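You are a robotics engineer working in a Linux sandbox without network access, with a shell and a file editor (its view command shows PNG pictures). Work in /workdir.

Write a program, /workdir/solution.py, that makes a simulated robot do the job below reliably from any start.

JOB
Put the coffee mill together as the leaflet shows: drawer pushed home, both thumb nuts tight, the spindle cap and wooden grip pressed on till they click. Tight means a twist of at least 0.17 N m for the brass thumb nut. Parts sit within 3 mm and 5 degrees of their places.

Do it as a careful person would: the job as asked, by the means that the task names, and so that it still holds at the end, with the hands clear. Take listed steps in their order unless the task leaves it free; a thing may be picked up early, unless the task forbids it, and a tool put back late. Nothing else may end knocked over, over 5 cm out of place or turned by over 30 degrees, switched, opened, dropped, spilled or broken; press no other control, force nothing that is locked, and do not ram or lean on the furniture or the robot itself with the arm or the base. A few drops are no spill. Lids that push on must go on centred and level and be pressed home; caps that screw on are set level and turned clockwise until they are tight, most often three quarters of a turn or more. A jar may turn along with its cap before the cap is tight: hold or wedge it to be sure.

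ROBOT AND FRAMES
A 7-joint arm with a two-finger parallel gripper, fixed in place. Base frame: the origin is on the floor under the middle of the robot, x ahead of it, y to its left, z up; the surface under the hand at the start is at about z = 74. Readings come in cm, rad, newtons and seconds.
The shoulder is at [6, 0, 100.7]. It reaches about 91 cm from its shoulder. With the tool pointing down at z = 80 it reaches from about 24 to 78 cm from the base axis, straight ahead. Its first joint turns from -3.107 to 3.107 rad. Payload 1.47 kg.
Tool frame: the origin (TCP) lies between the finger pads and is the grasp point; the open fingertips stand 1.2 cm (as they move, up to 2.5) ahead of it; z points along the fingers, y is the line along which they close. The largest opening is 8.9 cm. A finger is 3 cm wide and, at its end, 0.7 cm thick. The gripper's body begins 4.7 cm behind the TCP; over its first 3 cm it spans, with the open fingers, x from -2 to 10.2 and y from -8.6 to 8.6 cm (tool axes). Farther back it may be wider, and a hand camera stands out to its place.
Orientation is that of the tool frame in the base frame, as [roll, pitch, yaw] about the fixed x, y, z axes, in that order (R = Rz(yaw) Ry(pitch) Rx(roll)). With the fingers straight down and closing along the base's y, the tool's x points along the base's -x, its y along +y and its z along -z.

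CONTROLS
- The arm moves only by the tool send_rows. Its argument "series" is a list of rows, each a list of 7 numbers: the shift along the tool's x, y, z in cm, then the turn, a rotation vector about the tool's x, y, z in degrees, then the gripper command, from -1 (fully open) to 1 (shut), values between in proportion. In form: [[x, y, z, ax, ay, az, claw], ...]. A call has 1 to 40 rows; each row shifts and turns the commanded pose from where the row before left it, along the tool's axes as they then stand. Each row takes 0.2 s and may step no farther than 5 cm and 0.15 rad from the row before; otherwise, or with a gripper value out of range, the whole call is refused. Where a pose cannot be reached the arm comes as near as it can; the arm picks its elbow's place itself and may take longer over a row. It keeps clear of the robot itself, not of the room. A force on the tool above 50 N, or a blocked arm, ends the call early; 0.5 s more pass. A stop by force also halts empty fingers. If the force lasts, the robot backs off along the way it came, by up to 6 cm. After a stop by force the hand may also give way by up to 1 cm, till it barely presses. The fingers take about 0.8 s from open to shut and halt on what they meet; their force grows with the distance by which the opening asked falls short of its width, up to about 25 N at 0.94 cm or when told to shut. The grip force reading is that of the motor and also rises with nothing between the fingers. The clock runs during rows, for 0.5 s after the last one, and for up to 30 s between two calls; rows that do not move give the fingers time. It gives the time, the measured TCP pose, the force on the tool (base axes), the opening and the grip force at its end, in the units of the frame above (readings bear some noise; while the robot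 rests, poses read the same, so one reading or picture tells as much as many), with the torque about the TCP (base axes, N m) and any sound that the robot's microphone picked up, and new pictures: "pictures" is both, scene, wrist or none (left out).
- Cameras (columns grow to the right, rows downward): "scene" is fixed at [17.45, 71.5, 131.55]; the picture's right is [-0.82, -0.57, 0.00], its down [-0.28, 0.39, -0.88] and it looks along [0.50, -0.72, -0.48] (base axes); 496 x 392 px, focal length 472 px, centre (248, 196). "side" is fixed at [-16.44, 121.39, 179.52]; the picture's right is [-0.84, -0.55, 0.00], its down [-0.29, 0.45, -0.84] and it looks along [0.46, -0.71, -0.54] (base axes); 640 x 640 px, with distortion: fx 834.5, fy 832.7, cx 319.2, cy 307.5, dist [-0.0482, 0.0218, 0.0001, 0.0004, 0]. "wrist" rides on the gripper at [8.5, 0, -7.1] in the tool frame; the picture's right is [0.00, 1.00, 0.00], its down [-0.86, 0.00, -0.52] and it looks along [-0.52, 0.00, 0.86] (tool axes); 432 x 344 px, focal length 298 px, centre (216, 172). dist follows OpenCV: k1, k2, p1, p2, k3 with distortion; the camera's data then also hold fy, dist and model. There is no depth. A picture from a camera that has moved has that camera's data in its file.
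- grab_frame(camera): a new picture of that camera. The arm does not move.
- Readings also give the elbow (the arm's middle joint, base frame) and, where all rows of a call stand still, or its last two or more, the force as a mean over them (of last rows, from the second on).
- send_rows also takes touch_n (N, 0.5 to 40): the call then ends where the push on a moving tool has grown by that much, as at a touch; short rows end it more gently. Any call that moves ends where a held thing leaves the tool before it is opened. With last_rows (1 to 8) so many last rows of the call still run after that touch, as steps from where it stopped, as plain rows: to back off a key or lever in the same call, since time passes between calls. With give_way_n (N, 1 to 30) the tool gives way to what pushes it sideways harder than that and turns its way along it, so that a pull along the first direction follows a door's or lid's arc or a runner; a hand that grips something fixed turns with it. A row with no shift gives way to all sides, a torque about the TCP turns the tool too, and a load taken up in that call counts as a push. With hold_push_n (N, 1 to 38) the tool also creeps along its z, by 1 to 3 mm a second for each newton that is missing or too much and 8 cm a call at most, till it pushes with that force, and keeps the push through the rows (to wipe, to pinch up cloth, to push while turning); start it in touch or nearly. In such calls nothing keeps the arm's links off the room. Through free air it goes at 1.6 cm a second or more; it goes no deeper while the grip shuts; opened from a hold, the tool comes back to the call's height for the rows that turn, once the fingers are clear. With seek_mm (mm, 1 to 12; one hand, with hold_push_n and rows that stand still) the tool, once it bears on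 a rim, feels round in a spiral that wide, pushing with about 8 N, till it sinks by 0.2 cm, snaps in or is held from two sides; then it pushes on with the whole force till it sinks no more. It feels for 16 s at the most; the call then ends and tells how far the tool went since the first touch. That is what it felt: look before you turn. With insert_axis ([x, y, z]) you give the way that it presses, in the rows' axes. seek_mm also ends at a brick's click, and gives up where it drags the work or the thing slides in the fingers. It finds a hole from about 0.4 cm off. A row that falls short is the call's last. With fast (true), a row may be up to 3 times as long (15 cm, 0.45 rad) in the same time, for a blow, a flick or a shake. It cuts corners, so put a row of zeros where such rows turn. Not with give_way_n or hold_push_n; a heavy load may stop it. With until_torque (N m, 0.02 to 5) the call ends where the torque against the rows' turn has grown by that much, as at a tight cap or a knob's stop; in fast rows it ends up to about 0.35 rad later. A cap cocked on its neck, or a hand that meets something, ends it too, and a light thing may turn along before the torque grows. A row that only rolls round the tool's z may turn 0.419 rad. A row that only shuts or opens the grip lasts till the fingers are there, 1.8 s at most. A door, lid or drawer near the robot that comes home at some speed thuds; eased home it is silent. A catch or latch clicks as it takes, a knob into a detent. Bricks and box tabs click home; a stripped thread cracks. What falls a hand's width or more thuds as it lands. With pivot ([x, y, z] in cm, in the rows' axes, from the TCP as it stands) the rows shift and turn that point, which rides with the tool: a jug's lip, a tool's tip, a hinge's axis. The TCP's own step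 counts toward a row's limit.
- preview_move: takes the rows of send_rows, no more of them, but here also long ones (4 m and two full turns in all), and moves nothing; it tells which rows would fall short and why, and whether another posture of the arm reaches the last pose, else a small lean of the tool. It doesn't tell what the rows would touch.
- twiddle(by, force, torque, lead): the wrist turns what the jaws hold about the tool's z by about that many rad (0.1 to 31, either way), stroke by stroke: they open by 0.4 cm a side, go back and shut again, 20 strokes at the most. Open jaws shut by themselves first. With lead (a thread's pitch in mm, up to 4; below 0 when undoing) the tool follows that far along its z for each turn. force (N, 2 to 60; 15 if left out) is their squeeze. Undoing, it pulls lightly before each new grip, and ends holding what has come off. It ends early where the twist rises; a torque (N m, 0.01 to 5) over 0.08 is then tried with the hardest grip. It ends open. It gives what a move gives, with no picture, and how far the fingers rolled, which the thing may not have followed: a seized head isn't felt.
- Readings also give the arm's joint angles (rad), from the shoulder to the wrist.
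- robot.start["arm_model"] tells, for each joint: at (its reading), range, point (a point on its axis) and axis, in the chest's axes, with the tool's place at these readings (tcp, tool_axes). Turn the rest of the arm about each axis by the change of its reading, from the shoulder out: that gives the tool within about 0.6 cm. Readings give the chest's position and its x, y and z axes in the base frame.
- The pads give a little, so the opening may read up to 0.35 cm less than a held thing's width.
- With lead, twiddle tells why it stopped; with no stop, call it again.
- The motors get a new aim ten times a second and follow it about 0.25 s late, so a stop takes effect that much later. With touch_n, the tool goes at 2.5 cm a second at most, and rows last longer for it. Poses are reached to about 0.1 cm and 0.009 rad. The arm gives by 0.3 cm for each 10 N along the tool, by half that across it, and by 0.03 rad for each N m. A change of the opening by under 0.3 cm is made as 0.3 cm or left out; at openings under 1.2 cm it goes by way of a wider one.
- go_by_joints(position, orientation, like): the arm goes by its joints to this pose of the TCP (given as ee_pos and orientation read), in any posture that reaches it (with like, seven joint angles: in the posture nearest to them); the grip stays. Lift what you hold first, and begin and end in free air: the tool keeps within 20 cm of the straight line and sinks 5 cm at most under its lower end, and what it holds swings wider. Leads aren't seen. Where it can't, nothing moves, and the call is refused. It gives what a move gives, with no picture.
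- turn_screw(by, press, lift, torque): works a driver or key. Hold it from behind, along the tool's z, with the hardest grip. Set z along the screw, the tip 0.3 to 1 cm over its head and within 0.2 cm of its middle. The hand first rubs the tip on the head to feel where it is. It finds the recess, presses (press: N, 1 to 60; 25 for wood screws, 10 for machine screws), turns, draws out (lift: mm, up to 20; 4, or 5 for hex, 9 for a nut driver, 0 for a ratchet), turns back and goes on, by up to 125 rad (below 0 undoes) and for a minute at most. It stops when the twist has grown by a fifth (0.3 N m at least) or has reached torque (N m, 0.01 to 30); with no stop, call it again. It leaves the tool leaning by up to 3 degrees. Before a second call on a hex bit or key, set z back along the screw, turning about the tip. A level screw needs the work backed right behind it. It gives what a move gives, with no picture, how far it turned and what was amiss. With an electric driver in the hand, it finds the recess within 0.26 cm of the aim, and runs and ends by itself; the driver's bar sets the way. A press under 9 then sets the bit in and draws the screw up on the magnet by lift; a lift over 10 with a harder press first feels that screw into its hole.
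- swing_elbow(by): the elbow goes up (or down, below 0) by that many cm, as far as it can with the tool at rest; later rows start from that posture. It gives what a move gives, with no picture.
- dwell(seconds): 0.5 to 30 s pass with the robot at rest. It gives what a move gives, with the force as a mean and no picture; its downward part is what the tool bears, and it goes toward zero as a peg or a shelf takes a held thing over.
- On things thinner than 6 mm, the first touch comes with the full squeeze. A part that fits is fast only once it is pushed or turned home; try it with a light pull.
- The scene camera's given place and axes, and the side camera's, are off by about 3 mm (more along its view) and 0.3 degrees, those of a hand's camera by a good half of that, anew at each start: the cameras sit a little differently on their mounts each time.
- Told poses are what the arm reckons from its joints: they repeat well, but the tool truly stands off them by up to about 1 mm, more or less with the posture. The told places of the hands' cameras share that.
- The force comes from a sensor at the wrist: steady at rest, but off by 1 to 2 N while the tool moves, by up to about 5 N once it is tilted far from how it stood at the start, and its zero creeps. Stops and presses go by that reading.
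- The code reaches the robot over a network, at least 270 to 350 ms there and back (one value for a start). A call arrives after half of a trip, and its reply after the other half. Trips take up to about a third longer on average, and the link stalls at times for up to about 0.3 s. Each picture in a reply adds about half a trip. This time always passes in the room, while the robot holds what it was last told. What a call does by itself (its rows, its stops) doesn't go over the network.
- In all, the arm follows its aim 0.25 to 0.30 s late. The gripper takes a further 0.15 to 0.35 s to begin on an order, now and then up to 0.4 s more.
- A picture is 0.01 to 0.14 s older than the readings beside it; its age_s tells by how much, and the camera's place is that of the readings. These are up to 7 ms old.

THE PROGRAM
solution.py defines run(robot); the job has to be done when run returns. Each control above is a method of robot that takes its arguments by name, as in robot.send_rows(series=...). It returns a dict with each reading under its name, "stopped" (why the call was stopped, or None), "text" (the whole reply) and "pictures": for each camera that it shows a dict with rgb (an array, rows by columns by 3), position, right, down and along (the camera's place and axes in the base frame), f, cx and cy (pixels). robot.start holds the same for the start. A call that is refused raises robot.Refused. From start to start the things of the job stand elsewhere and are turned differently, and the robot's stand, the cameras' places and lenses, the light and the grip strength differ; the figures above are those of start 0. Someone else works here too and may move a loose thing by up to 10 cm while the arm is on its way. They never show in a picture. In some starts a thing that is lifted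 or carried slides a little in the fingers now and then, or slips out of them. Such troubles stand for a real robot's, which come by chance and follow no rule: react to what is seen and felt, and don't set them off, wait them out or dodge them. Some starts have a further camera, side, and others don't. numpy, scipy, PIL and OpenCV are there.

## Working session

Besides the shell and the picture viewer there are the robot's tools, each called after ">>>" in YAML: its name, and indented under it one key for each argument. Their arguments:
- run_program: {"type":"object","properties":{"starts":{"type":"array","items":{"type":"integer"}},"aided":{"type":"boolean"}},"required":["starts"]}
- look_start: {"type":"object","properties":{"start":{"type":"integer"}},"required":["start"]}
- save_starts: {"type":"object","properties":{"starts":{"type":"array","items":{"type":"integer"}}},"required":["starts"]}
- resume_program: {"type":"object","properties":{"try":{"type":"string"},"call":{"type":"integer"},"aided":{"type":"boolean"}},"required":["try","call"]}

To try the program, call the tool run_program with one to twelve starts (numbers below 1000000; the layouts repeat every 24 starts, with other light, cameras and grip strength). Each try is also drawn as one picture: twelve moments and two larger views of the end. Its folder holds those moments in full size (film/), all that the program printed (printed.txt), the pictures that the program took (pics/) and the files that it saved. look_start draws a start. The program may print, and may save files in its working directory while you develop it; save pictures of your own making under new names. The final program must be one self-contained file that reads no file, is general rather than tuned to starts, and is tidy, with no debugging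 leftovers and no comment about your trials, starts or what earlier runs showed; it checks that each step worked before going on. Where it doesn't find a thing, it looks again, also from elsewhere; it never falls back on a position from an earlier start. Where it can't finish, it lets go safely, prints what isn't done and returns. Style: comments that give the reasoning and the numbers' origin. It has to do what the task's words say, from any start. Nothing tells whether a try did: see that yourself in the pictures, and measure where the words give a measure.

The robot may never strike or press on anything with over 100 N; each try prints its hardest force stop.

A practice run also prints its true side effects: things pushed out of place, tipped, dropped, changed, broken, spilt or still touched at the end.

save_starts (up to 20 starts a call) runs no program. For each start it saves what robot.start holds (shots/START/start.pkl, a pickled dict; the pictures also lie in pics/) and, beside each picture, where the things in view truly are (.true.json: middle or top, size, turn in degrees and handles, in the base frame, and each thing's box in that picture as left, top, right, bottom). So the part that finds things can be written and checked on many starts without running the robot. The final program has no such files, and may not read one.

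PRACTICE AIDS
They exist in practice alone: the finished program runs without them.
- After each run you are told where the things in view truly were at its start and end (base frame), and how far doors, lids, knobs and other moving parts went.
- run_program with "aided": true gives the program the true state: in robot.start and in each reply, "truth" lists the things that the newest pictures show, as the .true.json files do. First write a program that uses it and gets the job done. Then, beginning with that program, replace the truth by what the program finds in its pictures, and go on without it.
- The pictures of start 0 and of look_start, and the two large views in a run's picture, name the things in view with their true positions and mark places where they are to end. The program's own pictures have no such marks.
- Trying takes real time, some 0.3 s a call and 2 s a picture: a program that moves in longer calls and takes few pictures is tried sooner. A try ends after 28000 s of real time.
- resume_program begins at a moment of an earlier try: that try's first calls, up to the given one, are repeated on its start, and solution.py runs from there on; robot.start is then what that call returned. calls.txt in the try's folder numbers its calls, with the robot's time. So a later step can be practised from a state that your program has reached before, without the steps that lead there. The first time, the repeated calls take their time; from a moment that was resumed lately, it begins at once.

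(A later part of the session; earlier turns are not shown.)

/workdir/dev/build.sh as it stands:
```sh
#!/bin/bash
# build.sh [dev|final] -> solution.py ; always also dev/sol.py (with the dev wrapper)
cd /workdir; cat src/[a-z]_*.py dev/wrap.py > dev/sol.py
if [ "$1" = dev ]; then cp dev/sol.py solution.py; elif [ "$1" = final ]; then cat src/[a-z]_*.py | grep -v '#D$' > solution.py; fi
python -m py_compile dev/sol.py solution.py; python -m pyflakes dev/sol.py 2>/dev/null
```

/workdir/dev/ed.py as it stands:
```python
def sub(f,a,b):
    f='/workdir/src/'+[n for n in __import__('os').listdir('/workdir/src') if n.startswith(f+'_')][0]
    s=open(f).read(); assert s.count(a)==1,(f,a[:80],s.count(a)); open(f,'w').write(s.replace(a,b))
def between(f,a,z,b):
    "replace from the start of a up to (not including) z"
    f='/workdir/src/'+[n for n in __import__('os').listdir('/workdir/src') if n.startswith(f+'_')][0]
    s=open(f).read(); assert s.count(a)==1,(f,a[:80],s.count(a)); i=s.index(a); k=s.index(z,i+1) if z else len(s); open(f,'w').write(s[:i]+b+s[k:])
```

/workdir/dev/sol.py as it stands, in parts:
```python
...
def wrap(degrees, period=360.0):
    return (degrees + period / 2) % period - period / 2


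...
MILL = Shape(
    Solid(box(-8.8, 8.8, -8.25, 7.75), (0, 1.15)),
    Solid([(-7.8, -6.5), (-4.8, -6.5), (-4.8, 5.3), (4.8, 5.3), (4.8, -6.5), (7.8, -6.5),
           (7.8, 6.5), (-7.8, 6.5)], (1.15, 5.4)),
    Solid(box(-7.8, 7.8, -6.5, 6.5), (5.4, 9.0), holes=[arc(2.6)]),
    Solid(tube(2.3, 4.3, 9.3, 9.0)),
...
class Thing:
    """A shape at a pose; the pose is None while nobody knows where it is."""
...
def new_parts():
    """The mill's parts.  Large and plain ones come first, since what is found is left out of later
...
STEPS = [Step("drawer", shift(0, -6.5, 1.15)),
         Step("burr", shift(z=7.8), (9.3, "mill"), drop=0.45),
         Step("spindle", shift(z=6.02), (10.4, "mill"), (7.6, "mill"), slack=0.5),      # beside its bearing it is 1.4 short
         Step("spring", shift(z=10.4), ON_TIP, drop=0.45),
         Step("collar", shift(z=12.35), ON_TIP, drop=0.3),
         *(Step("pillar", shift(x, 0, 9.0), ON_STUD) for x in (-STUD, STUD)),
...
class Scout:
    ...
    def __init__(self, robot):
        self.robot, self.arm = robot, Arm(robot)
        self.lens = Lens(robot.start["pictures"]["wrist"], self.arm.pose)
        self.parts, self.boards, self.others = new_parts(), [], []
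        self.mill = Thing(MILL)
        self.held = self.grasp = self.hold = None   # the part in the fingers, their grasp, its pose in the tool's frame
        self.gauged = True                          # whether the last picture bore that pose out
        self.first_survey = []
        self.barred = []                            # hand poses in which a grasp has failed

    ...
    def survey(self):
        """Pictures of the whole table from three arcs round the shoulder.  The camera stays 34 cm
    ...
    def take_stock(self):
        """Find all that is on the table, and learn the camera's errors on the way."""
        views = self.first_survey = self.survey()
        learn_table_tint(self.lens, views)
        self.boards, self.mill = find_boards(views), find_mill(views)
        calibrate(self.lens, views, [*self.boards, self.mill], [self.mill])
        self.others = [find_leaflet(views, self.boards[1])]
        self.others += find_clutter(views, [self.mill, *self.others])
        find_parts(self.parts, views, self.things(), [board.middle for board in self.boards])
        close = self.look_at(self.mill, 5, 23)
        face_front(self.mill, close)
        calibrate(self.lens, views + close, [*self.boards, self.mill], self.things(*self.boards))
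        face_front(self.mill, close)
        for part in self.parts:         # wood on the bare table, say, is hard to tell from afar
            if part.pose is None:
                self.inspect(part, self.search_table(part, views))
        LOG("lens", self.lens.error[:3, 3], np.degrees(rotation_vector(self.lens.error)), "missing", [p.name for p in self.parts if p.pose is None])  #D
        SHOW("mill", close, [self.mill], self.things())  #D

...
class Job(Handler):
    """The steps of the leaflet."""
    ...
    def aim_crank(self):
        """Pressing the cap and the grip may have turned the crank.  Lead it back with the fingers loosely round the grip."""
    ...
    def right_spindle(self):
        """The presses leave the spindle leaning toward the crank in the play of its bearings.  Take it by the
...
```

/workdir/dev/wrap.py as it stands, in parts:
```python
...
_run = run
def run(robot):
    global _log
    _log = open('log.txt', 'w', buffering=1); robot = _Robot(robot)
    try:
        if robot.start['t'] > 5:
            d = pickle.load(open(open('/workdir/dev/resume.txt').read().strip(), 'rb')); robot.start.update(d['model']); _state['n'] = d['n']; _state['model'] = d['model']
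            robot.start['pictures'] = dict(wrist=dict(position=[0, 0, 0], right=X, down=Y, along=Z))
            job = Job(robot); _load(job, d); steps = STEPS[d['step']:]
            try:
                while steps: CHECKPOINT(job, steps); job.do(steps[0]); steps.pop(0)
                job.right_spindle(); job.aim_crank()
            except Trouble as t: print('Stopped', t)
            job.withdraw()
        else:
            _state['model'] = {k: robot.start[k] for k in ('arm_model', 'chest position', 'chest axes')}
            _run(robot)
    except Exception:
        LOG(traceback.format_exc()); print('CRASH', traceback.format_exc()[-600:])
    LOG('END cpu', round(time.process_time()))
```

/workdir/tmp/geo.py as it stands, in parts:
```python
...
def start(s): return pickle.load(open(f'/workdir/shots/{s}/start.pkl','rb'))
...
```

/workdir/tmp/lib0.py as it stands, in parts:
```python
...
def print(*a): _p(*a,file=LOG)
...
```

```bash
cd /workdir; d=$(ls -d runs/*_start227 | tail -1); echo $d; cut -c1-220 $d/log.txt | grep -v "route" | head -70
```

```text
runs/043_start227
   0.0 #918 ===== grip cpu 0
1773.5 #924 mill 0.66 moved [-0.02 -0.03] -0.0
1773.5 #924 guide crank [0.6] [ 0.17 -0.16 19.08] [ 0.24  4.23 -7.44]
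1786.2 #931 confirm grip [0.66, 0.0, 0.61] [ 75.12 -53.32  75.35] 74
1786.2 #931       true wooden grip [75.2, -53.3, 75.3] tilt 77 yaw 29.0 mine-true [-0.08 -0.02  0.05] tilt 73.7
1786.2 #931 plan grip 24.0 None
1786.2 #931 rake grip [8.2, 1.5, -0.9, inf] 8.89 [ 73.61 -52.63  76.92] 50 [-3.17  2.44  0.  ] [0.84] [[-0.65  1.42  0.    0.65 -0.89  0.35  1.09]]
1816.8 #934    glide 20 miss [ 0.    0.05 -0.02] [ 0.08 -0.1   0.11] after jump [-0.01 -0.04 -0.02]
1819.2 #935 nipped 4.01 [-1.2 -2.5 -2. ] [-0.7   1.43  0.17  0.63 -1.09  0.4   1.14]
1822.9 #936    glide 14 miss [-0.11 -0.01  0.  ] [-0.04 -0.1   0.11]
1822.9 #936 drawn 4.01 [-0.7 -2.6 -1.8] [-0.67  1.18 -0.02  1.05 -1.27  0.26  1.5 ]
1826.3 #938    glide 2 miss [-0.06  0.01  0.05] [ 0.28 -0.1   0.03]
1837.2 #945 mill 0.64 moved [-0.01  0.01] 0.2
1837.2 #945 guide crank [0.63] [ 0.19 -0.15 19.08] [ 0.26  4.02 -7.58]
1845.0 #950 confirm grip [0.15, 0.37, 0.68] [ 71.13 -51.45  75.36] 92
1845.0 #950       true wooden grip [71.2, -51.4, 75.4] tilt 90 yaw -56.0 mine-true [-0.07 -0.05 -0.04] tilt 91.9
1845.0 #950 plan grip 24.0 None
1862.1 #953 take grip 0.71 0.76 True [ 0.    0.   -0.07]
1862.1 #953       true wooden grip [71.2, -51.4, 75.4] tilt 90 yaw -56.0 mine-true [-0.06 -0.05 -0.11] tilt 91.7
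1865.9 #954    glide 10 miss [ 0.04  0.14 -0.01] [ 0.13 -0.08  0.03] after jump [-0.04 -0.06 -0.  ]
1868.3 #955    glide 7 miss [0.03 0.15 0.03] [ 0.26  0.03 -0.07]
1870.6 #956 grip 4.03 4.0 [-0.07 -0.11 -0.07]
1872.7 #957    glide 6 miss [-0.04  0.05  0.03] [ 0.19 -0.08  0.03]
1872.7 #958 gauge grip 262 [0.06, -0.04, -0.03, -0.02, -0.06] [0.   0.07 0.01] [ 0.  0. -0.] 3.96
1872.7 #958       true wooden grip [74.8, -50.8, 75.3] tilt 77 yaw -43.0 mine-true [-3.68 -0.56  3.01] tilt 92.0
1872.7 #958 put_down grip [ 38.   -48.    75.34] 82 0 23.4
1874.5 #959    ! go_by_joints the held thing left the tool; the commanded pose is now the measured one [] open 0.0
1875.6 #960 TROUBLE the grip slipped out of the fingers
1886.0 #967 mill 0.58 moved [ 0. -0.] -0.2
1894.2 #973 mill 0.63 moved [-0.  0.] 0.1
1894.2 #973 guide crank [0.59] [ 0.18 -0.17 19.08] [ 0.25  4.13 -7.45]
1909.4 #981 search grip [ 71.17 -51.37  78.28]
1909.4 #981 suspects grip [(0.6, array([ 75., -52.,  75.])), (0.26, array([ 84., -71.,  76.])), (0.25, array([ 71., -48.,  76.])), (0.24, array([ 62., -49.,  75.]))]
1920.6 #987 confirm grip [0.65, 0.0, 0.66] [ 75.35 -51.42  75.43] 85
1920.6 #987       true wooden grip [75.4, -51.4, 75.3] tilt 77 yaw -44.0 mine-true [-0.05 -0.02  0.13] tilt 85.3
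1920.6 #987 plan grip 24.0 None
1920.6 #987 rake grip [inf, -4.6, -5.0, inf] 8.89 [ 74.22 -50.58  77.12] 40 [-3.72  1.47  0.  ] [0.74] [[-0.64  1.36  0.    0.74 -0.    0.34  0.  ]]
1950.4 #990    glide 20 miss [-0.09 -0.02  0.05] [-0.6  -0.07  0.13] after jump [ 0.01 -0.01 -0.01]
1953.0 #991 nipped 4.13 [-1.5 -2.  -1.2] [-0.64  1.36  0.01  0.74 -0.04  0.35  0.04]
1956.7 #992    glide 14 miss [0.02 0.05 0.03] [-0.53 -0.18  0.04]
1956.7 #992 drawn 4.13 [-1.3 -2.2 -1.5] [-0.66  1.13  0.02  1.17 -0.05  0.14  0.03]
1960.2 #994    glide 3 miss [0.02 0.06 0.07] [-0.2  -0.01  0.13]
1972.0 #1001 mill 0.64 moved [ 0.02 -0.  ] -0.0
1972.0 #1001 guide crank [0.61] [ 0.19 -0.13 19.08] [ 0.25  4.17 -7.62]
1980.5 #1006 confirm grip [0.4, 0.0, 0.68] [ 71.86 -50.34  75.32] 91
1980.5 #1006       true wooden grip [71.9, -50.3, 75.4] tilt 90 yaw -40.0 mine-true [-0.04 -0.04 -0.08] tilt 90.7
1980.5 #1006 plan grip 24.0 None
1995.1 #1010 take grip 0.72 0.76 True [-0.01 -0.01 -0.11]
1995.1 #1010       true wooden grip [71.9, -50.3, 75.4] tilt 90 yaw -40.0 mine-true [-0.04 -0.05 -0.19] tilt 90.6
1998.5 #1011    glide 10 miss [-0.04 -0.06 -0.01] [ 0.17  0.08 -0.02] after jump [ 0.02 -0.03  0.  ]
2000.6 #1012    glide 6 miss [-0.07  0.01 -0.03] [ 0.17  0.08 -0.02]
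2003.1 #1013 grip 3.96 4.0 [-0.06  0.03 -0.03]
2005.2 #1014    glide 6 miss [0.02 0.07 0.01] [ 0.17  0.08 -0.02]
2005.2 #1015 gauge grip 263 [0.41, 0.32, 0.32, 0.32, 0.34] [-0.    0.04  0.  ] [ 0.    0.01 -0.  ] 3.96
2005.2 #1015       true wooden grip [71.9, -50.3, 78.4] tilt 90 yaw -40.0 mine-true [-0.07  0.05 -0.2 ] tilt 90.8
2005.2 #1015 put_down grip [ 38.   -48.    75.34] 82 0 33.4
2007.9 #1017 gauge grip 299 [0.64, 0.51, 0.52, 0.5, 0.52] [-0.05 -0.   -0.03] [ 0.    0.02 -0.  ] 3.96
2007.9 #1017       true wooden grip [38.0, -48.1, 79.5] tilt 81 yaw -110.0 mine-true [-0.1   0.1  -0.19] tilt 82.1
2011.4 #1018    glide 9 miss [-0.03 -0.02 -0.02] [0.   0.03 0.01] after jump [-0.03 -0.02  0.05]
2019.3 #1022    glide 4 miss [ 0.02 -0.03  0.01] [ 0. -0. -0.]
2020.6 #1023    glide 2 miss [ 0.03 -0.05 -0.04] [-0.11 -0.17 -0.02]
2032.4 #1030 mill 0.64 moved [-0.02 -0.01] 0.0
2032.4 #1030 guide crank [0.59] [ 0.17 -0.15 19.09] [ 0.27  3.83 -7.35]
2041.1 #1034 confirm grip [0.65, 0.0, 0.45] [ 38.16 -48.11  75.31] 75
2041.1 #1034       true wooden grip [38.2, -48.1, 75.3] tilt 77 yaw -118.0 mine-true [-0.04 -0.01  0.01] tilt 75.0
2041.1 #1034 plan grip 8.9 (1.1, 45, 27)
2049.3 #1039 take grip 0.68 0.63 True [-0.02  0.01 -0.03]
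2049.3 #1039       true wooden grip [38.2, -48.1, 75.3] tilt 77 yaw -118.0 mine-true [-0.06  0.   -0.02] tilt 74.9
2052.8 #1040    glide 10 miss [ 0.05 -0.02 -0.08] [ 0.   -0.1   0.27] after jump [-0.01 -0.01 -0.02]
2054.9 #1041    glide 6 miss [0.04 0.02 0.03] [ 0.   -0.1   0.27]
```

```bash
cd /workdir; export OMP_NUM_THREADS=1 OPENBLAS_NUM_THREADS=1; cat > tmp/e6.py <<'E'
import sys; sys.path.insert(0,'/workdir/dev')
from ed import *
sub('g','lies=82','lies=77')
sub('h','''        views = self.first_survey = self.survey()
''','''        self.parts, self.boards, self.others, self.mill = new_parts(), [], [], Thing(MILL)
        views = self.first_survey = self.survey()
''')
sub('h','''        self.parts, self.boards, self.others = new_parts(), [], []
        self.mill = Thing(MILL)
''','''        self.parts, self.boards, self.others, self.mill = new_parts(), [], [], Thing(MILL)
''')
sub('j','''def run(robot):
    job, steps = Job(robot), list(STEPS)
    try:
        job.take_stock()
''','''def persist(action):
    """Do something, with two more tries if it fails."""
    for _ in range(2):
        try:
            return action()
        except Trouble as trouble:
            print("Trying again:", trouble)
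    return action()


def run(robot):
    job, steps = Job(robot), list(STEPS)
    try:
        persist(job.take_stock)
''')
sub('j','''        job.right_spindle()
        job.aim_crank()
''','''        persist(job.right_spindle)
        persist(job.aim_crank)
''')
E
python tmp/e6.py; bash dev/build.sh dev
```

```text
(no output)
```

>>> run_program:
  starts: [210,251,240,241,242,243,244,245,246,247,248,249]
  aided: true

```text
start 210: the program ran to its end; ended at 2009 s after 1053 calls; force stops 0; side effects: none; picture: runs/044_start210/film.png
truly, at the start (base frame, cm): coffee mill middle [65.0, -15.0, 81.9], turned -159.0 degrees; ring burr middle [75.9, 7.7, 76.1], turned -162.0 degrees; mill spindle middle [69.5, 0.5, 81.4], turned -90.0 degrees; coil spring middle [62.6, -0.5, 75.8], turned -107.0 degrees; spring collar middle [63.0, 4.5, 75.8], turned -90.0 degrees; bean hopper middle [76.5, 22.7, 76.9], turned 48.0 degrees; brass pillar middle [65.2, 33.5, 76.3], turned 110.0 degrees; hopper lid middle [75.1, -36.2, 75.9], turned -90.0 degrees; brass pillar middle [64.4, 28.4, 76.3], turned -98.0 degrees; hopper lid middle [67.3, -36.2, 75.9], turned -90.0 degrees; iron bridge middle [51.0, 11.0, 76.0], turned -90.0 degrees; bearing bush middle [56.3, 30.8, 74.7], turned 162.0 degrees; setting wheel middle [56.5, 3.0, 75.8], turned -90.0 degrees; fibre washer middle [52.0, -34.0, 75.7], turned -90.0 degrees; crank handle middle [59.9, -36.0, 76.4], turned -99.0 degrees; mill drawer middle [70.5, -50.2, 77.2], turned -90.0 degrees
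truly, at the end (base frame, cm): coffee mill middle [55.8, -16.1, 81.9], turned -92.0 degrees; ring burr middle [56.0, -16.1, 83.1], turned 156.0 degrees; mill spindle middle [56.0, -16.2, 86.7], turned -93.0 degrees; coil spring middle [55.9, -16.2, 85.4], turned -126.0 degrees; spring collar middle [56.0, -16.1, 86.8], turned -74.0 degrees; bean hopper middle [56.1, -16.0, 85.5], turned 6.0 degrees; brass pillar middle [55.7, -22.8, 85.3], turned 45.0 degrees; hopper lid middle [52.8, -15.8, 88.4], turned 88.0 degrees; brass pillar middle [56.3, -9.2, 85.3], turned -159.0 degrees; hopper lid middle [59.4, -16.2, 88.4], turned -92.0 degrees; iron bridge middle [56.1, -16.2, 88.1], turned 88.0 degrees; bearing bush middle [56.0, -16.1, 88.5], turned 113.0 degrees; setting wheel middle [56.0, -16.1, 89.7], turned -107.0 degrees; fibre washer middle [56.0, -16.1, 90.3], turned -62.0 degrees; crank handle middle [55.8, -20.3, 91.9], turned -93.0 degrees; mill drawer middle [53.6, -15.9, 77.6], turned -92.0 degrees
Trying again: go_by_joints was refused: it found no way there; nothing moved
Trying again: go_by_joints was refused: it found no way there; nothing moved
The mill is put together.

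start 251: the program ran to its end; ended at 2177 s after 1153 calls; force stops 0; side effects: none; picture: runs/044_start251/film.png
truly, at the start (base frame, cm): coffee mill middle [72.9, -3.9, 81.9], turned 5.0 degrees; ring burr middle [75.7, 9.2, 76.1], turned 96.0 degrees; mill spindle middle [69.5, 10.5, 81.4], turned -90.0 degrees; coil spring middle [62.8, 38.7, 75.0], turned -161.0 degrees; spring collar middle [63.0, 14.5, 75.8], turned -90.0 degrees; bean hopper middle [78.3, 27.8, 76.9], turned 89.0 degrees; brass pillar middle [76.3, 16.9, 77.1], turned 161.0 degrees; hopper lid middle [75.1, -26.2, 75.9], turned -90.0 degrees; brass pillar middle [71.5, 15.5, 77.1], turned 82.0 degrees; hopper lid middle [65.6, -26.0, 75.9], turned -74.0 degrees; iron bridge middle [51.0, 21.0, 76.0], turned -90.0 degrees; bearing bush middle [47.2, 32.2, 75.0], turned -68.0 degrees; setting wheel middle [56.5, 13.0, 75.8], turned -90.0 degrees; fibre washer middle [52.0, -24.0, 75.7], turned -90.0 degrees; crank handle middle [58.5, -26.0, 76.4], turned -90.0 degrees; mill drawer middle [63.2, -38.7, 77.2], turned -89.0 degrees
truly, at the end (base frame, cm): coffee mill middle [55.6, -5.9, 81.9], turned -86.0 degrees; ring burr middle [55.9, -5.8, 83.1], turned 35.0 degrees; mill spindle middle [55.9, -5.9, 86.7], turned -147.0 degrees; coil spring middle [55.8, -5.8, 85.4], turned -158.0 degrees; spring collar middle [55.9, -5.9, 86.8], turned -172.0 degrees; bean hopper middle [55.9, -5.8, 85.5], turned 78.0 degrees; brass pillar middle [56.3, -12.6, 85.3], turned -116.0 degrees; hopper lid middle [52.6, -5.9, 88.4], turned 93.0 degrees; brass pillar middle [55.4, 0.9, 85.3], turned 41.0 degrees; hopper lid middle [59.3, -5.5, 88.4], turned -87.0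 degrees; iron bridge middle [55.9, -5.9, 88.1], turned 93.0 degrees; bearing bush middle [55.9, -5.9, 88.5], turned -143.0 degrees; setting wheel middle [55.9, -5.9, 89.7], turned -119.0 degrees; fibre washer middle [55.9, -5.9, 90.3], turned -74.0 degrees; crank handle middle [56.1, -10.0, 91.9], turned -87.0 degrees; mill drawer middle [53.5, -6.0, 77.6], turned -86.0 degrees
The mill is put together.

start 240: the program ran to its end; ended at 1920 s after 1004 calls; force stops 0; side effects: none; picture: runs/044_start240/film.png
truly, at the start (base frame, cm): coffee mill middle [70.3, -8.8, 81.9], turned -91.0 degrees; ring burr middle [75.4, 10.9, 76.1], turned 180.0 degrees; mill spindle middle [74.5, 5.5, 81.4], turned -90.0 degrees; coil spring middle [70.1, 3.9, 75.8], turned 165.0 degrees; spring collar middle [68.0, 9.5, 75.8], turned -90.0 degrees; bean hopper middle [80.6, 31.7, 76.5], turned -128.0 degrees; brass pillar middle [69.6, 33.1, 76.3], turned 31.0 degrees; hopper lid middle [80.1, -31.2, 75.9], turned -90.0 degrees; brass pillar middle [68.5, 24.8, 77.1], turned -10.0 degrees; hopper lid middle [69.4, -27.5, 75.9], turned 105.0 degrees; iron bridge middle [56.0, 16.0, 76.0], turned -90.0 degrees; bearing bush middle [58.4, 31.2, 74.7], turned 79.0 degrees; setting wheel middle [61.5, 8.0, 75.8], turned -90.0 degrees; fibre washer middle [57.0, -29.0, 75.7], turned -90.0 degrees; crank handle middle [63.5, -31.0, 76.4], turned -90.0 degrees; mill drawer middle [73.2, -55.0, 76.9], turned 104.0 degrees
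truly, at the end (base frame, cm): coffee mill middle [55.8, -11.0, 81.9], turned -91.0 degrees; ring burr middle [56.0, -11.0, 83.1], turned 120.0 degrees; mill spindle middle [56.0, -10.9, 86.6], turned -92.0 degrees; spring collar middle [56.0, -10.9, 86.8], turned -107.0 degrees; bean hopper middle [55.9, -11.1, 85.5], turned -124.0 degrees; brass pillar middle [55.9, -17.8, 85.3], turned -21.0 degrees; hopper lid middle [52.7, -10.9, 88.4], turned 89.0 degrees; brass pillar middle [56.0, -4.2, 85.3], turned -85.0 degrees; hopper lid middle [59.4, -11.0, 88.4], turned -91.0 degrees; iron bridge middle [56.0, -10.9, 88.1], turned 89.0 degrees; bearing bush middle [56.0, -10.9, 88.5], turned -13.0 degrees; setting wheel middle [56.0, -10.9, 89.7], turned -111.0 degrees; fibre washer middle [56.0, -10.9, 90.3], turned -93.0 degrees; crank handle middle [55.8, -15.0, 91.9], turned -92.0 degrees; mill drawer middle [53.6, -11.0, 77.6], turned -91.0 degrees; brass thumb nut middle [55.9, -17.8, 89.2], turned -8.0 degrees
The mill is put together.

start 241: the program ran to its end; ended at 2079 s after 1116 calls; force stops 0; side effects: none; picture: runs/044_start241/film.png
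truly, at the start (base frame, cm): coffee mill middle [67.5, -3.1, 81.9], turned 87.0 degrees; ring burr middle [71.9, 21.6, 76.1], turned 140.0 degrees; mill spindle middle [69.5, 15.5, 81.4], turned -90.0 degrees; coil spring middle [70.6, 9.8, 75.0], turned 24.0 degrees; spring collar middle [63.0, 19.5, 75.8], turned -90.0 degrees; bean hopper middle [71.5, 41.1, 76.6], turned -82.0 degrees; brass pillar middle [70.0, 28.4, 77.1], turned 61.0 degrees; hopper lid middle [75.1, -21.2, 75.9], turned -90.0 degrees; brass pillar middle [62.5, 8.8, 76.3], turned -126.0 degrees; hopper lid middle [67.3, -21.2, 75.9], turned -90.0 degrees; iron bridge middle [51.0, 26.0, 76.0], turned -90.0 degrees; bearing bush middle [59.8, 44.0, 74.7], turned 110.0 degrees; setting wheel middle [56.5, 18.0, 75.8], turned -90.0 degrees; fibre washer middle [52.0, -19.0, 75.7], turned -90.0 degrees; crank handle middle [58.5, -21.0, 76.4], turned -90.0 degrees; mill drawer middle [68.7, -42.9, 77.0], turned -2.0 degrees
truly, at the end (base frame, cm): coffee mill middle [55.8, -1.2, 81.9], turned -87.0 degrees; ring burr middle [55.9, -1.2, 83.1], turned 88.0 degrees; mill spindle middle [56.0, -1.2, 86.7], turned -87.0 degrees; coil spring middle [56.0, -1.2, 85.4], turned 108.0 degrees; spring collar middle [56.0, -1.2, 86.8], turned -60.0 degrees; bean hopper middle [55.9, -1.2, 85.5], turned -94.0 degrees; brass pillar middle [56.4, -8.0, 85.3], turned 11.0 degrees; hopper lid middle [52.7, -1.3, 88.4], turned 93.0 degrees; brass pillar middle [55.6, 5.6, 85.3], turned -171.0 degrees; hopper lid middle [59.3, -0.9, 88.4], turned -87.0 degrees; iron bridge middle [56.0, -1.1, 88.1], turned 93.0 degrees; bearing bush middle [56.0, -1.2, 88.5], turned 78.0 degrees; setting wheel middle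 [56.0, -1.2, 89.7], turned -124.0 degrees; fibre washer middle [56.0, -1.2, 90.3], turned -78.0 degrees; crank handle middle [56.1, -5.3, 91.9], turned -87.0 degrees; mill drawer middle [53.7, -1.4, 77.6], turned -87.0 degrees
The mill is put together.

start 242: the program ran to its end; ended at 1751 s after 913 calls; force stops 0; side effects: none; picture: runs/044_start242/film.png
truly, at the start (base frame, cm): coffee mill middle [70.5, -8.4, 81.9], turned -90.0 degrees; ring burr middle [77.0, 19.3, 76.1], turned -95.0 degrees; mill spindle middle [74.5, 10.5, 81.4], turned -90.0 degrees; coil spring middle [67.7, 23.1, 75.8], turned 31.0 degrees; spring collar middle [68.0, 14.5, 75.8], turned -90.0 degrees; bean hopper middle [82.0, 31.4, 76.9], turned -6.0 degrees; brass pillar middle [69.9, 41.5, 76.3], turned -94.0 degrees; hopper lid middle [80.1, -26.2, 75.9], turned -90.0 degrees; brass pillar middle [66.9, 8.9, 77.1], turned 108.0 degrees; hopper lid middle [72.3, -26.2, 75.9], turned -90.0 degrees; iron bridge middle [56.0, 21.0, 76.0], turned -90.0 degrees; bearing bush middle [59.8, 32.2, 75.5], turned 39.0 degrees; setting wheel middle [61.5, 13.0, 75.8], turned -90.0 degrees; fibre washer middle [57.0, -24.0, 75.7], turned -90.0 degrees; crank handle middle [63.5, -26.0, 76.4], turned -90.0 degrees; mill drawer middle [69.8, -43.3, 77.2], turned 98.0 degrees
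truly, at the end (base frame, cm): coffee mill middle [55.7, -5.9, 81.9], turned -90.0 degrees; ring burr middle [56.0, -5.8, 83.1], turned 123.0 degrees; mill spindle middle [55.9, -5.8, 86.6], turned -91.0 degrees; coil spring middle [55.9, -5.9, 85.4], turned -42.0 degrees; spring collar middle [56.0, -5.8, 86.8], turned -95.0 degrees; bean hopper middle [56.0, -5.8, 85.5], turned -4.0 degrees; brass pillar middle [55.9, -12.6, 85.3], turned -122.0 degrees; hopper lid middle [52.6, -5.9, 88.4], turned 90.0 degrees; brass pillar middle [55.9, 0.9, 85.3], turned 128.0 degrees; hopper lid middle [59.3, -5.8, 88.4], turned -90.0 degrees; iron bridge middle [55.9, -5.9, 88.1], turned 90.0 degrees; bearing bush middle [55.9, -5.8, 88.5], turned -86.0 degrees; setting wheel middle [55.9, -5.8, 89.7], turned -99.0 degrees; fibre washer middle [55.9, -5.7, 90.3], turned -48.0 degrees; crank handle middle [55.9, -9.9, 91.9], turned -90.0 degrees; mill drawer middle [53.6, -5.9, 77.6], turned -90.0 degrees
Trying again: the bridge slipped out of the fingers
Trying again: the lid is no longer where it was seen
The mill is put together.

start 243: the program ran to its end; ended at 2006 s after 1110 calls; force stops 0; side effects: none; picture: runs/044_start243/film.png
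truly, at the start (base frame, cm): coffee mill middle [68.3, -5.3, 81.9], turned 90.0 degrees; ring burr middle [61.7, 40.9, 75.3], turned 7.0 degrees; mill spindle middle [69.5, 10.5, 81.4], turned -90.0 degrees; coil spring middle [65.7, 33.5, 75.8], turned 147.0 degrees; spring collar middle [63.0, 14.5, 75.8], turned -90.0 degrees; bean hopper middle [76.3, 31.8, 76.9], turned 92.0 degrees; brass pillar middle [70.8, 16.9, 77.1], turned 96.0 degrees; hopper lid middle [75.1, -26.2, 75.9], turned -90.0 degrees; brass pillar middle [77.1, 16.9, 77.1], turned 162.0 degrees; hopper lid middle [65.0, -22.0, 75.9], turned -93.0 degrees; iron bridge middle [51.0, 21.0, 76.0], turned -90.0 degrees; bearing bush middle [55.2, 39.8, 74.7], turned -72.0 degrees; setting wheel middle [56.5, 13.0, 75.8], turned -90.0 degrees; fibre washer middle [52.0, -24.0, 75.7], turned -90.0 degrees; crank handle middle [58.5, -26.0, 76.4], turned -90.0 degrees; mill drawer middle [58.1, -48.5, 77.0], turned -82.0 degrees
truly, at the end (base frame, cm): coffee mill middle [55.8, -5.9, 81.9], turned -87.0 degrees; ring burr middle [56.0, -5.9, 83.1], turned -57.0 degrees; mill spindle middle [56.0, -5.8, 86.7], turned -147.0 degrees; coil spring middle [56.0, -5.9, 85.4], turned -29.0 degrees; spring collar middle [56.0, -5.9, 86.8], turned -164.0 degrees; bean hopper middle [55.9, -5.9, 85.5], turned 71.0 degrees; brass pillar middle [55.6, 1.0, 85.3], turned 51.0 degrees; hopper lid middle [52.7, -6.1, 88.4], turned 93.0 degrees; brass pillar middle [56.4, -12.6, 85.3], turned -121.0 degrees; hopper lid middle [59.3, -5.6, 88.4], turned -87.0 degrees; iron bridge middle [56.0, -5.8, 88.1], turned 93.0 degrees; setting wheel middle [56.0, -5.7, 89.7], turned -123.0 degrees; fibre washer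 middle [56.0, -5.7, 90.3], turned -117.0 degrees; crank handle middle [56.2, -9.9, 91.9], turned -87.0 degrees; mill drawer middle [53.7, -6.0, 77.6], turned -87.0 degrees; brass thumb nut middle [56.4, -12.7, 89.2], turned -106.0 degrees
Trying again: the spring has slid too far in the fingers
Trying again: the spring has slid too far in the fingers
The mill is put together.

start 244: the program ran to its end; ended at 1818 s after 968 calls; force stops 0; side effects: none; picture: runs/044_start244/film.png
truly, at the start (base frame, cm): coffee mill middle [59.0, -15.0, 81.9], turned 173.0 degrees; ring burr middle [81.5, 22.2, 75.3], turned 179.0 degrees; mill spindle middle [69.5, 0.5, 81.4], turned -90.0 degrees; coil spring middle [74.6, -0.6, 75.8], turned 63.0 degrees; spring collar middle [63.0, 4.5, 75.8], turned -90.0 degrees; bean hopper middle [70.8, 15.5, 76.9], turned -72.0 degrees; brass pillar middle [61.5, 1.0, 77.1], turned -67.0 degrees; hopper lid middle [75.1, -36.2, 75.9], turned -90.0 degrees; brass pillar middle [61.9, 28.1, 74.8], turned -180.0 degrees; hopper lid middle [67.3, -36.2, 75.9], turned -90.0 degrees; iron bridge middle [51.0, 11.0, 76.0], turned -90.0 degrees; bearing bush middle [56.6, 15.4, 75.5], turned 129.0 degrees; setting wheel middle [56.5, 3.0, 75.8], turned -90.0 degrees; fibre washer middle [52.0, -34.0, 75.7], turned -90.0 degrees; crank handle middle [58.5, -36.0, 76.4], turned -90.0 degrees; mill drawer middle [64.0, -54.3, 77.2], turned 115.0 degrees
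truly, at the end (base frame, cm): coffee mill middle [55.4, -16.2, 81.9], turned -98.0 degrees; ring burr middle [55.6, -16.2, 83.1], turned 163.0 degrees; mill spindle middle [55.6, -16.2, 86.7], turned -98.0 degrees; coil spring middle [55.7, -16.3, 85.4], turned -48.0 degrees; bean hopper middle [55.6, -16.3, 85.5], turned -146.0 degrees; brass pillar middle [56.5, -9.5, 85.3], turned -98.0 degrees; hopper lid middle [52.3, -15.9, 88.4], turned 82.0 degrees; brass pillar middle [54.6, -22.9, 85.3], turned 154.0 degrees; hopper lid middle [58.8, -16.9, 88.4], turned -98.0 degrees; iron bridge middle [55.5, -16.2, 88.1], turned 82.0 degrees; bearing bush middle [55.6, -16.2, 88.5], turned 14.0 degrees; setting wheel middle [55.6, -16.2, 89.7], turned -113.0 degrees; fibre washer middle [55.6, -16.2, 90.3], turned -67.0 degrees; crank handle middle [55.0, -20.3, 91.9], turned -98.0 degrees; mill drawer middle [53.3, -15.8, 77.6], turned -98.0 degrees; brass thumb nut middle [56.6, -9.5, 89.2], turned -82.0 degrees
Trying again: the cap is 1.0 cm short of its seat
The mill is put together.

start 245: the program ran to its end; ended at 1888 s after 1004 calls; force stops 0; side effects: none; picture: runs/044_start245/film.png
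truly, at the start (base frame, cm): coffee mill middle [65.1, -1.0, 81.9], turned -161.0 degrees; ring burr middle [63.6, 38.8, 76.1], turned -41.0 degrees; mill spindle middle [69.5, 15.5, 81.4], turned -90.0 degrees; coil spring middle [67.4, 21.4, 75.8], turned -163.0 degrees; spring collar middle [63.0, 19.5, 75.8], turned -90.0 degrees; bean hopper middle [78.0, 33.0, 76.9], turned -135.0 degrees; brass pillar middle [66.7, 44.4, 76.3], turned -177.0 degrees; hopper lid middle [75.1, -21.2, 75.9], turned -90.0 degrees; brass pillar middle [65.1, 10.1, 74.8], turned -2.0 degrees; hopper lid middle [67.3, -21.2, 75.9], turned -90.0 degrees; iron bridge middle [51.0, 26.0, 76.0], turned -90.0 degrees; bearing bush middle [54.3, 45.7, 74.7], turned -12.0 degrees; setting wheel middle [56.5, 18.0, 75.8], turned -90.0 degrees; fibre washer middle [52.0, -19.0, 75.7], turned -90.0 degrees; crank handle middle [58.5, -21.0, 76.4], turned -90.0 degrees; mill drawer middle [64.1, -40.6, 77.2], turned 28.0 degrees
truly, at the end (base frame, cm): coffee mill middle [55.7, -1.2, 81.9], turned -91.0 degrees; ring burr middle [56.0, -1.3, 83.1], turned -137.0 degrees; mill spindle middle [55.9, -1.3, 86.7], turned -92.0 degrees; coil spring middle [56.0, -1.2, 85.4], turned -129.0 degrees; spring collar middle [55.9, -1.2, 86.8], turned -138.0 degrees; bean hopper middle [56.1, -1.3, 85.5], turned -140.0 degrees; brass pillar middle [55.8, -8.1, 85.3], turned -7.0 degrees; hopper lid middle [52.7, -1.2, 88.4], turned 89.0 degrees; brass pillar middle [56.2, 5.5, 85.3], turned 91.0 degrees; hopper lid middle [59.3, -1.5, 88.4], turned -92.0 degrees; iron bridge middle [56.0, -1.3, 88.1], turned -91.0 degrees; bearing bush middle [55.9, -1.2, 88.5], turned -58.0 degrees; setting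 wheel middle [55.9, -1.2, 89.7], turned -107.0 degrees; fibre washer middle [55.9, -1.2, 90.3], turned -66.0 degrees; crank handle middle [55.8, -5.4, 91.9], turned -92.0 degrees; mill drawer middle [53.6, -1.3, 77.6], turned -91.0 degrees
The mill is put together.

start 246: the program ran to its end; ended at 1901 s after 1026 calls; force stops 0; side effects: none; picture: runs/044_start246/film.png
truly, at the start (base frame, cm): coffee mill middle [64.6, -16.3, 81.9], turned -31.0 degrees; ring burr middle [75.0, 6.5, 76.1], turned -90.0 degrees; mill spindle middle [69.5, 0.5, 81.4], turned -90.0 degrees; coil spring middle [68.3, 8.8, 75.8], turned 2.0 degrees; spring collar middle [63.0, 4.5, 75.8], turned -90.0 degrees; bean hopper middle [81.5, 19.1, 76.5], turned -85.0 degrees; brass pillar middle [66.6, 29.7, 76.3], turned 27.0 degrees; hopper lid middle [75.1, -36.2, 75.9], turned -90.0 degrees; brass pillar middle [62.9, 30.8, 76.3], turned -173.0 degrees; hopper lid middle [67.3, -36.2, 75.9], turned -90.0 degrees; iron bridge middle [51.0, 11.0, 76.0], turned -90.0 degrees; bearing bush middle [57.6, 8.0, 75.5], turned -104.0 degrees; setting wheel middle [56.5, 3.0, 75.8], turned -90.0 degrees; fibre washer middle [52.0, -34.0, 75.7], turned -90.0 degrees; crank handle middle [58.5, -36.0, 76.4], turned -90.0 degrees; mill drawer middle [68.2, -59.9, 77.0], turned 130.0 degrees
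truly, at the end (base frame, cm): coffee mill middle [55.8, -16.4, 81.9], turned -85.0 degrees; ring burr middle [56.0, -16.4, 83.1], turned -124.0 degrees; mill spindle middle [56.0, -16.4, 86.6], turned -146.0 degrees; coil spring middle [56.1, -16.4, 85.4], turned -27.0 degrees; spring collar middle [56.1, -16.4, 86.8], turned -152.0 degrees; bean hopper middle [55.9, -16.4, 85.5], turned 160.0 degrees; brass pillar middle [55.4, -9.6, 85.3], turned -8.0 degrees; hopper lid middle [52.7, -16.7, 88.4], turned 95.0 degrees; brass pillar middle [56.6, -23.1, 85.3], turned 129.0 degrees; hopper lid middle [59.2, -16.2, 88.4], turned -85.0 degrees; iron bridge middle [55.9, -16.4, 88.1], turned 95.0 degrees; bearing bush middle [56.0, -16.3, 88.5], turned -57.0 degrees; setting wheel middle [56.0, -16.3, 89.7], turned -111.0 degrees; fibre washer middle [56.0, -16.3, 90.3], turned 69.0 degrees; crank handle middle [56.3, -20.5, 91.9], turned -86.0 degrees; mill drawer middle [53.7, -16.6, 77.6], turned -85.0 degrees
Trying again: the drawer slipped out of the fingers
Trying again: the washer slipped out of the fingers
Trying again: the fingers closed to 0.0 cm on the washer, not to 2.8
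The mill is put together.

start 247: the program ran to its end; ended at 1878 s after 998 calls; force stops 2, the hardest at 50 N; side effects: none; picture: runs/044_start247/film.png
truly, at the start (base frame, cm): coffee mill middle [70.8, -9.5, 81.9], turned -177.0 degrees; ring burr middle [62.2, 22.0, 76.1], turned 15.0 degrees; mill spindle middle [69.5, 5.5, 81.4], turned -90.0 degrees; coil spring middle [61.9, 36.4, 75.0], turned -152.0 degrees; spring collar middle [63.0, 9.5, 75.8], turned -90.0 degrees; bean hopper middle [72.3, 22.8, 76.9], turned -90.0 degrees; brass pillar middle [69.4, 1.3, 76.3], turned -19.0 degrees; hopper lid middle [75.1, -31.2, 75.9], turned -90.0 degrees; brass pillar middle [81.6, 22.3, 76.3], turned -170.0 degrees; hopper lid middle [67.3, -31.2, 75.9], turned -90.0 degrees; iron bridge middle [51.0, 16.0, 76.0], turned -90.0 degrees; bearing bush middle [55.2, 34.7, 74.7], turned 19.0 degrees; setting wheel middle [56.5, 8.0, 75.8], turned -90.0 degrees; fibre washer middle [52.0, -29.0, 75.7], turned -90.0 degrees; crank handle middle [59.0, -28.2, 76.4], turned -94.0 degrees; mill drawer middle [70.2, -51.2, 77.2], turned -77.0 degrees
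truly, at the end (base frame, cm): coffee mill middle [53.6, -10.9, 81.9], turned -94.0 degrees; ring burr middle [53.8, -10.9, 83.1], turned -25.0 degrees; mill spindle middle [53.8, -10.9, 86.6], turned -155.0 degrees; coil spring middle [53.8, -11.0, 85.4], turned -169.0 degrees; spring collar middle [53.8, -10.9, 86.8], turned -147.0 degrees; bean hopper middle [53.8, -10.8, 85.5], turned -150.0 degrees; brass pillar middle [54.3, -4.1, 85.3], turned -53.0 degrees; hopper lid middle [50.6, -10.5, 88.4], turned 86.0 degrees; brass pillar middle [53.3, -17.7, 85.3], turned -174.0 degrees; hopper lid middle [57.1, -11.0, 88.4], turned -94.0 degrees; iron bridge middle [53.8, -10.9, 88.1], turned 86.0 degrees; bearing bush middle [53.8, -10.9, 88.5], turned -40.0 degrees; setting wheel middle [53.8, -10.9, 89.7], turned -107.0 degrees; fibre washer middle [53.8, -10.8, 90.3], turned -75.0 degrees; crank handle middle [53.5, -15.0, 91.9], turned -95.0 degrees; mill drawer middle [51.5, -10.8, 77.6], turned -94.0 degrees
The mill is put together.

start 248: the program ran to its end; ended at 1976 s after 1049 calls; force stops 0; side effects: none; picture: runs/044_start248/film.png
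truly, at the start (base frame, cm): coffee mill middle [70.3, -16.9, 81.9], turned -90.0 degrees; ring burr middle [73.7, 5.9, 76.1], turned -63.0 degrees; mill spindle middle [69.5, 0.5, 81.4], turned -90.0 degrees; coil spring middle [64.8, 24.3, 75.8], turned -118.0 degrees; spring collar middle [63.0, 4.5, 75.8], turned -90.0 degrees; bean hopper middle [76.7, 26.8, 76.5], turned 17.0 degrees; brass pillar middle [68.1, 4.9, 77.1], turned 3.0 degrees; hopper lid middle [74.8, -36.7, 75.9], turned -90.0 degrees; brass pillar middle [65.6, -3.4, 76.3], turned 36.0 degrees; hopper lid middle [67.0, -36.7, 75.9], turned -90.0 degrees; iron bridge middle [51.0, 11.0, 76.0], turned -90.0 degrees; bearing bush middle [48.5, 23.6, 75.5], turned -99.0 degrees; setting wheel middle [56.5, 3.0, 75.8], turned -90.0 degrees; fibre washer middle [51.7, -34.6, 75.7], turned -90.0 degrees; crank handle middle [57.5, -34.2, 76.4], turned -81.0 degrees; mill drawer middle [64.9, -55.3, 77.2], turned 11.0 degrees
truly, at the end (base frame, cm): coffee mill middle [55.7, -16.2, 81.9], turned -90.0 degrees; ring burr middle [55.9, -16.2, 83.1], turned -100.0 degrees; mill spindle middle [56.0, -16.2, 86.7], turned -92.0 degrees; coil spring middle [56.1, -16.2, 85.4], turned 151.0 degrees; spring collar middle [56.0, -16.3, 86.8], turned -139.0 degrees; bean hopper middle [55.9, -16.2, 85.5], turned -8.0 degrees; brass pillar middle [55.9, -23.0, 85.3], turned -40.0 degrees; hopper lid middle [52.7, -16.1, 88.4], turned 90.0 degrees; brass pillar middle [56.0, -9.4, 85.3], turned -2.0 degrees; hopper lid middle [59.3, -16.1, 88.4], turned -90.0 degrees; iron bridge middle [56.0, -16.1, 88.1], turned 90.0 degrees; bearing bush middle [56.0, -16.2, 88.5], turned -146.0 degrees; setting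 wheel middle [56.0, -16.2, 89.7], turned -121.0 degrees; fibre washer middle [56.0, -16.2, 90.3], turned -84.0 degrees; crank handle middle [55.9, -20.4, 91.9], turned -92.0 degrees; mill drawer middle [53.6, -16.2, 77.6], turned -90.0 degrees
The mill is put together.

start 249: the program ran to its end; ended at 1830 s after 985 calls; force stops 3, the hardest at 50 N; side effects: none; picture: runs/044_start249/film.png
truly, at the start (base frame, cm): coffee mill middle [63.6, -12.4, 81.9], turned 170.0 degrees; ring burr middle [75.7, 2.7, 76.1], turned 25.0 degrees; mill spindle middle [69.5, 5.5, 81.4], turned -90.0 degrees; coil spring middle [63.1, 33.3, 75.0], turned 159.0 degrees; spring collar middle [63.0, 9.5, 75.8], turned -90.0 degrees; bean hopper middle [72.3, 31.1, 76.6], turned 102.0 degrees; brass pillar middle [61.0, 28.4, 77.1], turned -2.0 degrees; hopper lid middle [74.9, -32.3, 75.9], turned -90.0 degrees; brass pillar middle [67.4, 14.2, 77.1], turned -49.0 degrees; hopper lid middle [67.1, -32.3, 75.9], turned -90.0 degrees; iron bridge middle [51.0, 16.0, 76.0], turned -90.0 degrees; bearing bush middle [58.8, 13.3, 75.5], turned -19.0 degrees; setting wheel middle [56.5, 8.0, 75.8], turned -90.0 degrees; fibre washer middle [51.8, -30.2, 75.7], turned -90.0 degrees; crank handle middle [58.3, -32.2, 76.4], turned -90.0 degrees; mill drawer middle [70.3, -46.3, 77.2], turned -90.0 degrees
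truly, at the end (base frame, cm): coffee mill middle [55.7, -11.7, 81.9], turned -95.0 degrees; ring burr middle [55.9, -11.6, 83.1], turned -28.0 degrees; mill spindle middle [55.9, -11.7, 86.7], turned -97.0 degrees; coil spring middle [55.8, -11.7, 85.4], turned 64.0 degrees; spring collar middle [55.9, -11.7, 86.8], turned -106.0 degrees; bean hopper middle [55.9, -11.6, 85.5], turned 57.0 degrees; brass pillar middle [55.3, -18.4, 85.3], turned -5.0 degrees; hopper lid middle [52.7, -11.3, 88.4], turned 85.0 degrees; brass pillar middle [56.5, -4.9, 85.3], turned -94.0 degrees; hopper lid middle [59.2, -11.8, 88.4], turned -95.0 degrees; iron bridge middle [56.0, -11.7, 88.1], turned 85.0 degrees; bearing bush middle [55.9, -11.6, 88.5], turned -17.0 degrees; setting wheel middle [55.9, -11.6, 89.7], turned -110.0 degrees; fibre washer middle [55.9, -11.6, 90.3], turned -60.0 degrees; crank handle middle [55.5, -15.8, 91.9], turned -97.0 degrees; mill drawer middle [53.5, -11.4, 77.6], turned -95.0 degrees
The mill is put together.
```

```bash
cd /workdir; head -22 runs/044_start210/log.txt | cut -c1-160; for s in 247 249; do echo == $s; grep -n "force" runs/044_start$s/log.txt | grep "!" | cut -c1-200; done; grep -h "END angle\|END cap" runs/044_*/log.txt | cut -c1-80 | paste - -
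```

```text
   0.0 #0 REFUSED go_by_joints it found no way there; nothing moved
   0.0 #0 REFUSED go_by_joints it found no way there; nothing moved
   1.9 #1 REFUSED go_by_joints it found no way there; nothing moved
   3.4 #2 REFUSED go_by_joints it found no way there; nothing moved
   3.4 #2 route [ 28.77 -31.33  98.34] 1
   3.4 #2 REFUSED go_by_joints it found no way there; nothing moved
   3.4 #2 REFUSED go_by_joints it found no way there; nothing moved
   6.0 #3 REFUSED go_by_joints it found no way there; nothing moved
   6.0 #3 REFUSED go_by_joints it found no way there; nothing moved
   6.0 #3 REFUSED go_by_joints it found no way there; nothing moved
   6.0 #3 REFUSED go_by_joints it found no way there; nothing moved
   6.0 #3 REFUSED go_by_joints it found no way there; nothing moved
   6.0 #3 REFUSED go_by_joints it found no way there; nothing moved
   6.0 #3 route [ 28.77 -31.33  98.34] 1
   6.0 #3 REFUSED go_by_joints it found no way there; nothing moved
   6.0 #3 REFUSED go_by_joints it found no way there; nothing moved
   6.0 #3 REFUSED go_by_joints it found no way there; nothing moved
   6.0 #3 REFUSED go_by_joints it found no way there; nothing moved
   6.0 #3 REFUSED go_by_joints it found no way there; nothing moved
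   6.0 #3 REFUSED go_by_joints it found no way there; nothing moved
   6.0 #3 REFUSED go_by_joints it found no way there; nothing moved
   6.0 #3 REFUSED go_by_joints it found no way there; nothing moved
== 247
118: 259.2 #158    ! send_rows stopped in row 4: the force on the tool passed its limit at 50 N (the readings are from af [] open 4.92
131: 287.6 #175    ! send_rows stopped in row 3: the force on the tool passed its limit at 50 N (the readings are from af [] open 4.92
== 249
155: 326.4 #189    ! send_rows stopped in row 10: the force on the tool passed its limit at 50 N (the readings are from a [] open 4.16
156: 327.3 #190    ! send_rows stopped in row 1: the force on the tool passed its limit at 50 N (the readings are from af [] open 4.16
157: 329.2 #191    ! send_rows stopped in row 3: the force on the tool passed its limit at 50 N (the readings are from af [] open 4.16
1990.2 #1023 END angle -0.7525379534655859 True	2003.5 #1031 END cap off 0.68 [ 0.11  0.07 -0.04]
1895.2 #993 END angle -1.4003687063997405 True	1914.1 #1002 END cap off 0.65 [-0.04  0.01 -0.02]
2060.8 #1106 END angle 0.3004844120164003 True	2073.2 #1114 END cap off 0.7 [ 0.09 -0.05 -0.06]
1731.3 #902 END angle -0.8712576959559011 True	1746.9 #910 END cap off 0.71 [-0.08  0.01 -0.02]
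1988.2 #1100 END angle -0.4779496913426014 True	2000.3 #1108 END cap off 0.67 [-0.06  0.   -0.06]
1802.2 #958 END angle -0.1669607633246253 True	1813.8 #966 END cap off 0.67 [ 0.06 -0.05 -0.03]
1867.1 #993 END angle -0.5835671746882577 True	1883.9 #1002 END cap off 0.63 [ 0.07  0.01 -0.04]
1882.2 #1016 END angle -1.0022023881244033 True	1895.3 #1024 END cap off 0.66 [-0.    0.01 -0.04]
1857.7 #988 END angle -0.16282160938036702 True	1872.5 #996 END cap off 0.69 [-0.03  0.01 -0.05]
1956.4 #1037 END angle -1.0939950963887675 True	1970.4 #1046 END cap off 0.65 [ 0.1   0.08 -0.07]
1812.4 #975 END angle -1.1307268997975708 True	1824.7 #983 END cap off 0.69 [ 0.05  0.07 -0.03]
2152.5 #1141 END angle -0.6599692478208871 True	2171.5 #1151 END cap off 0.66 [ 0.04  0.02 -0.07]
```

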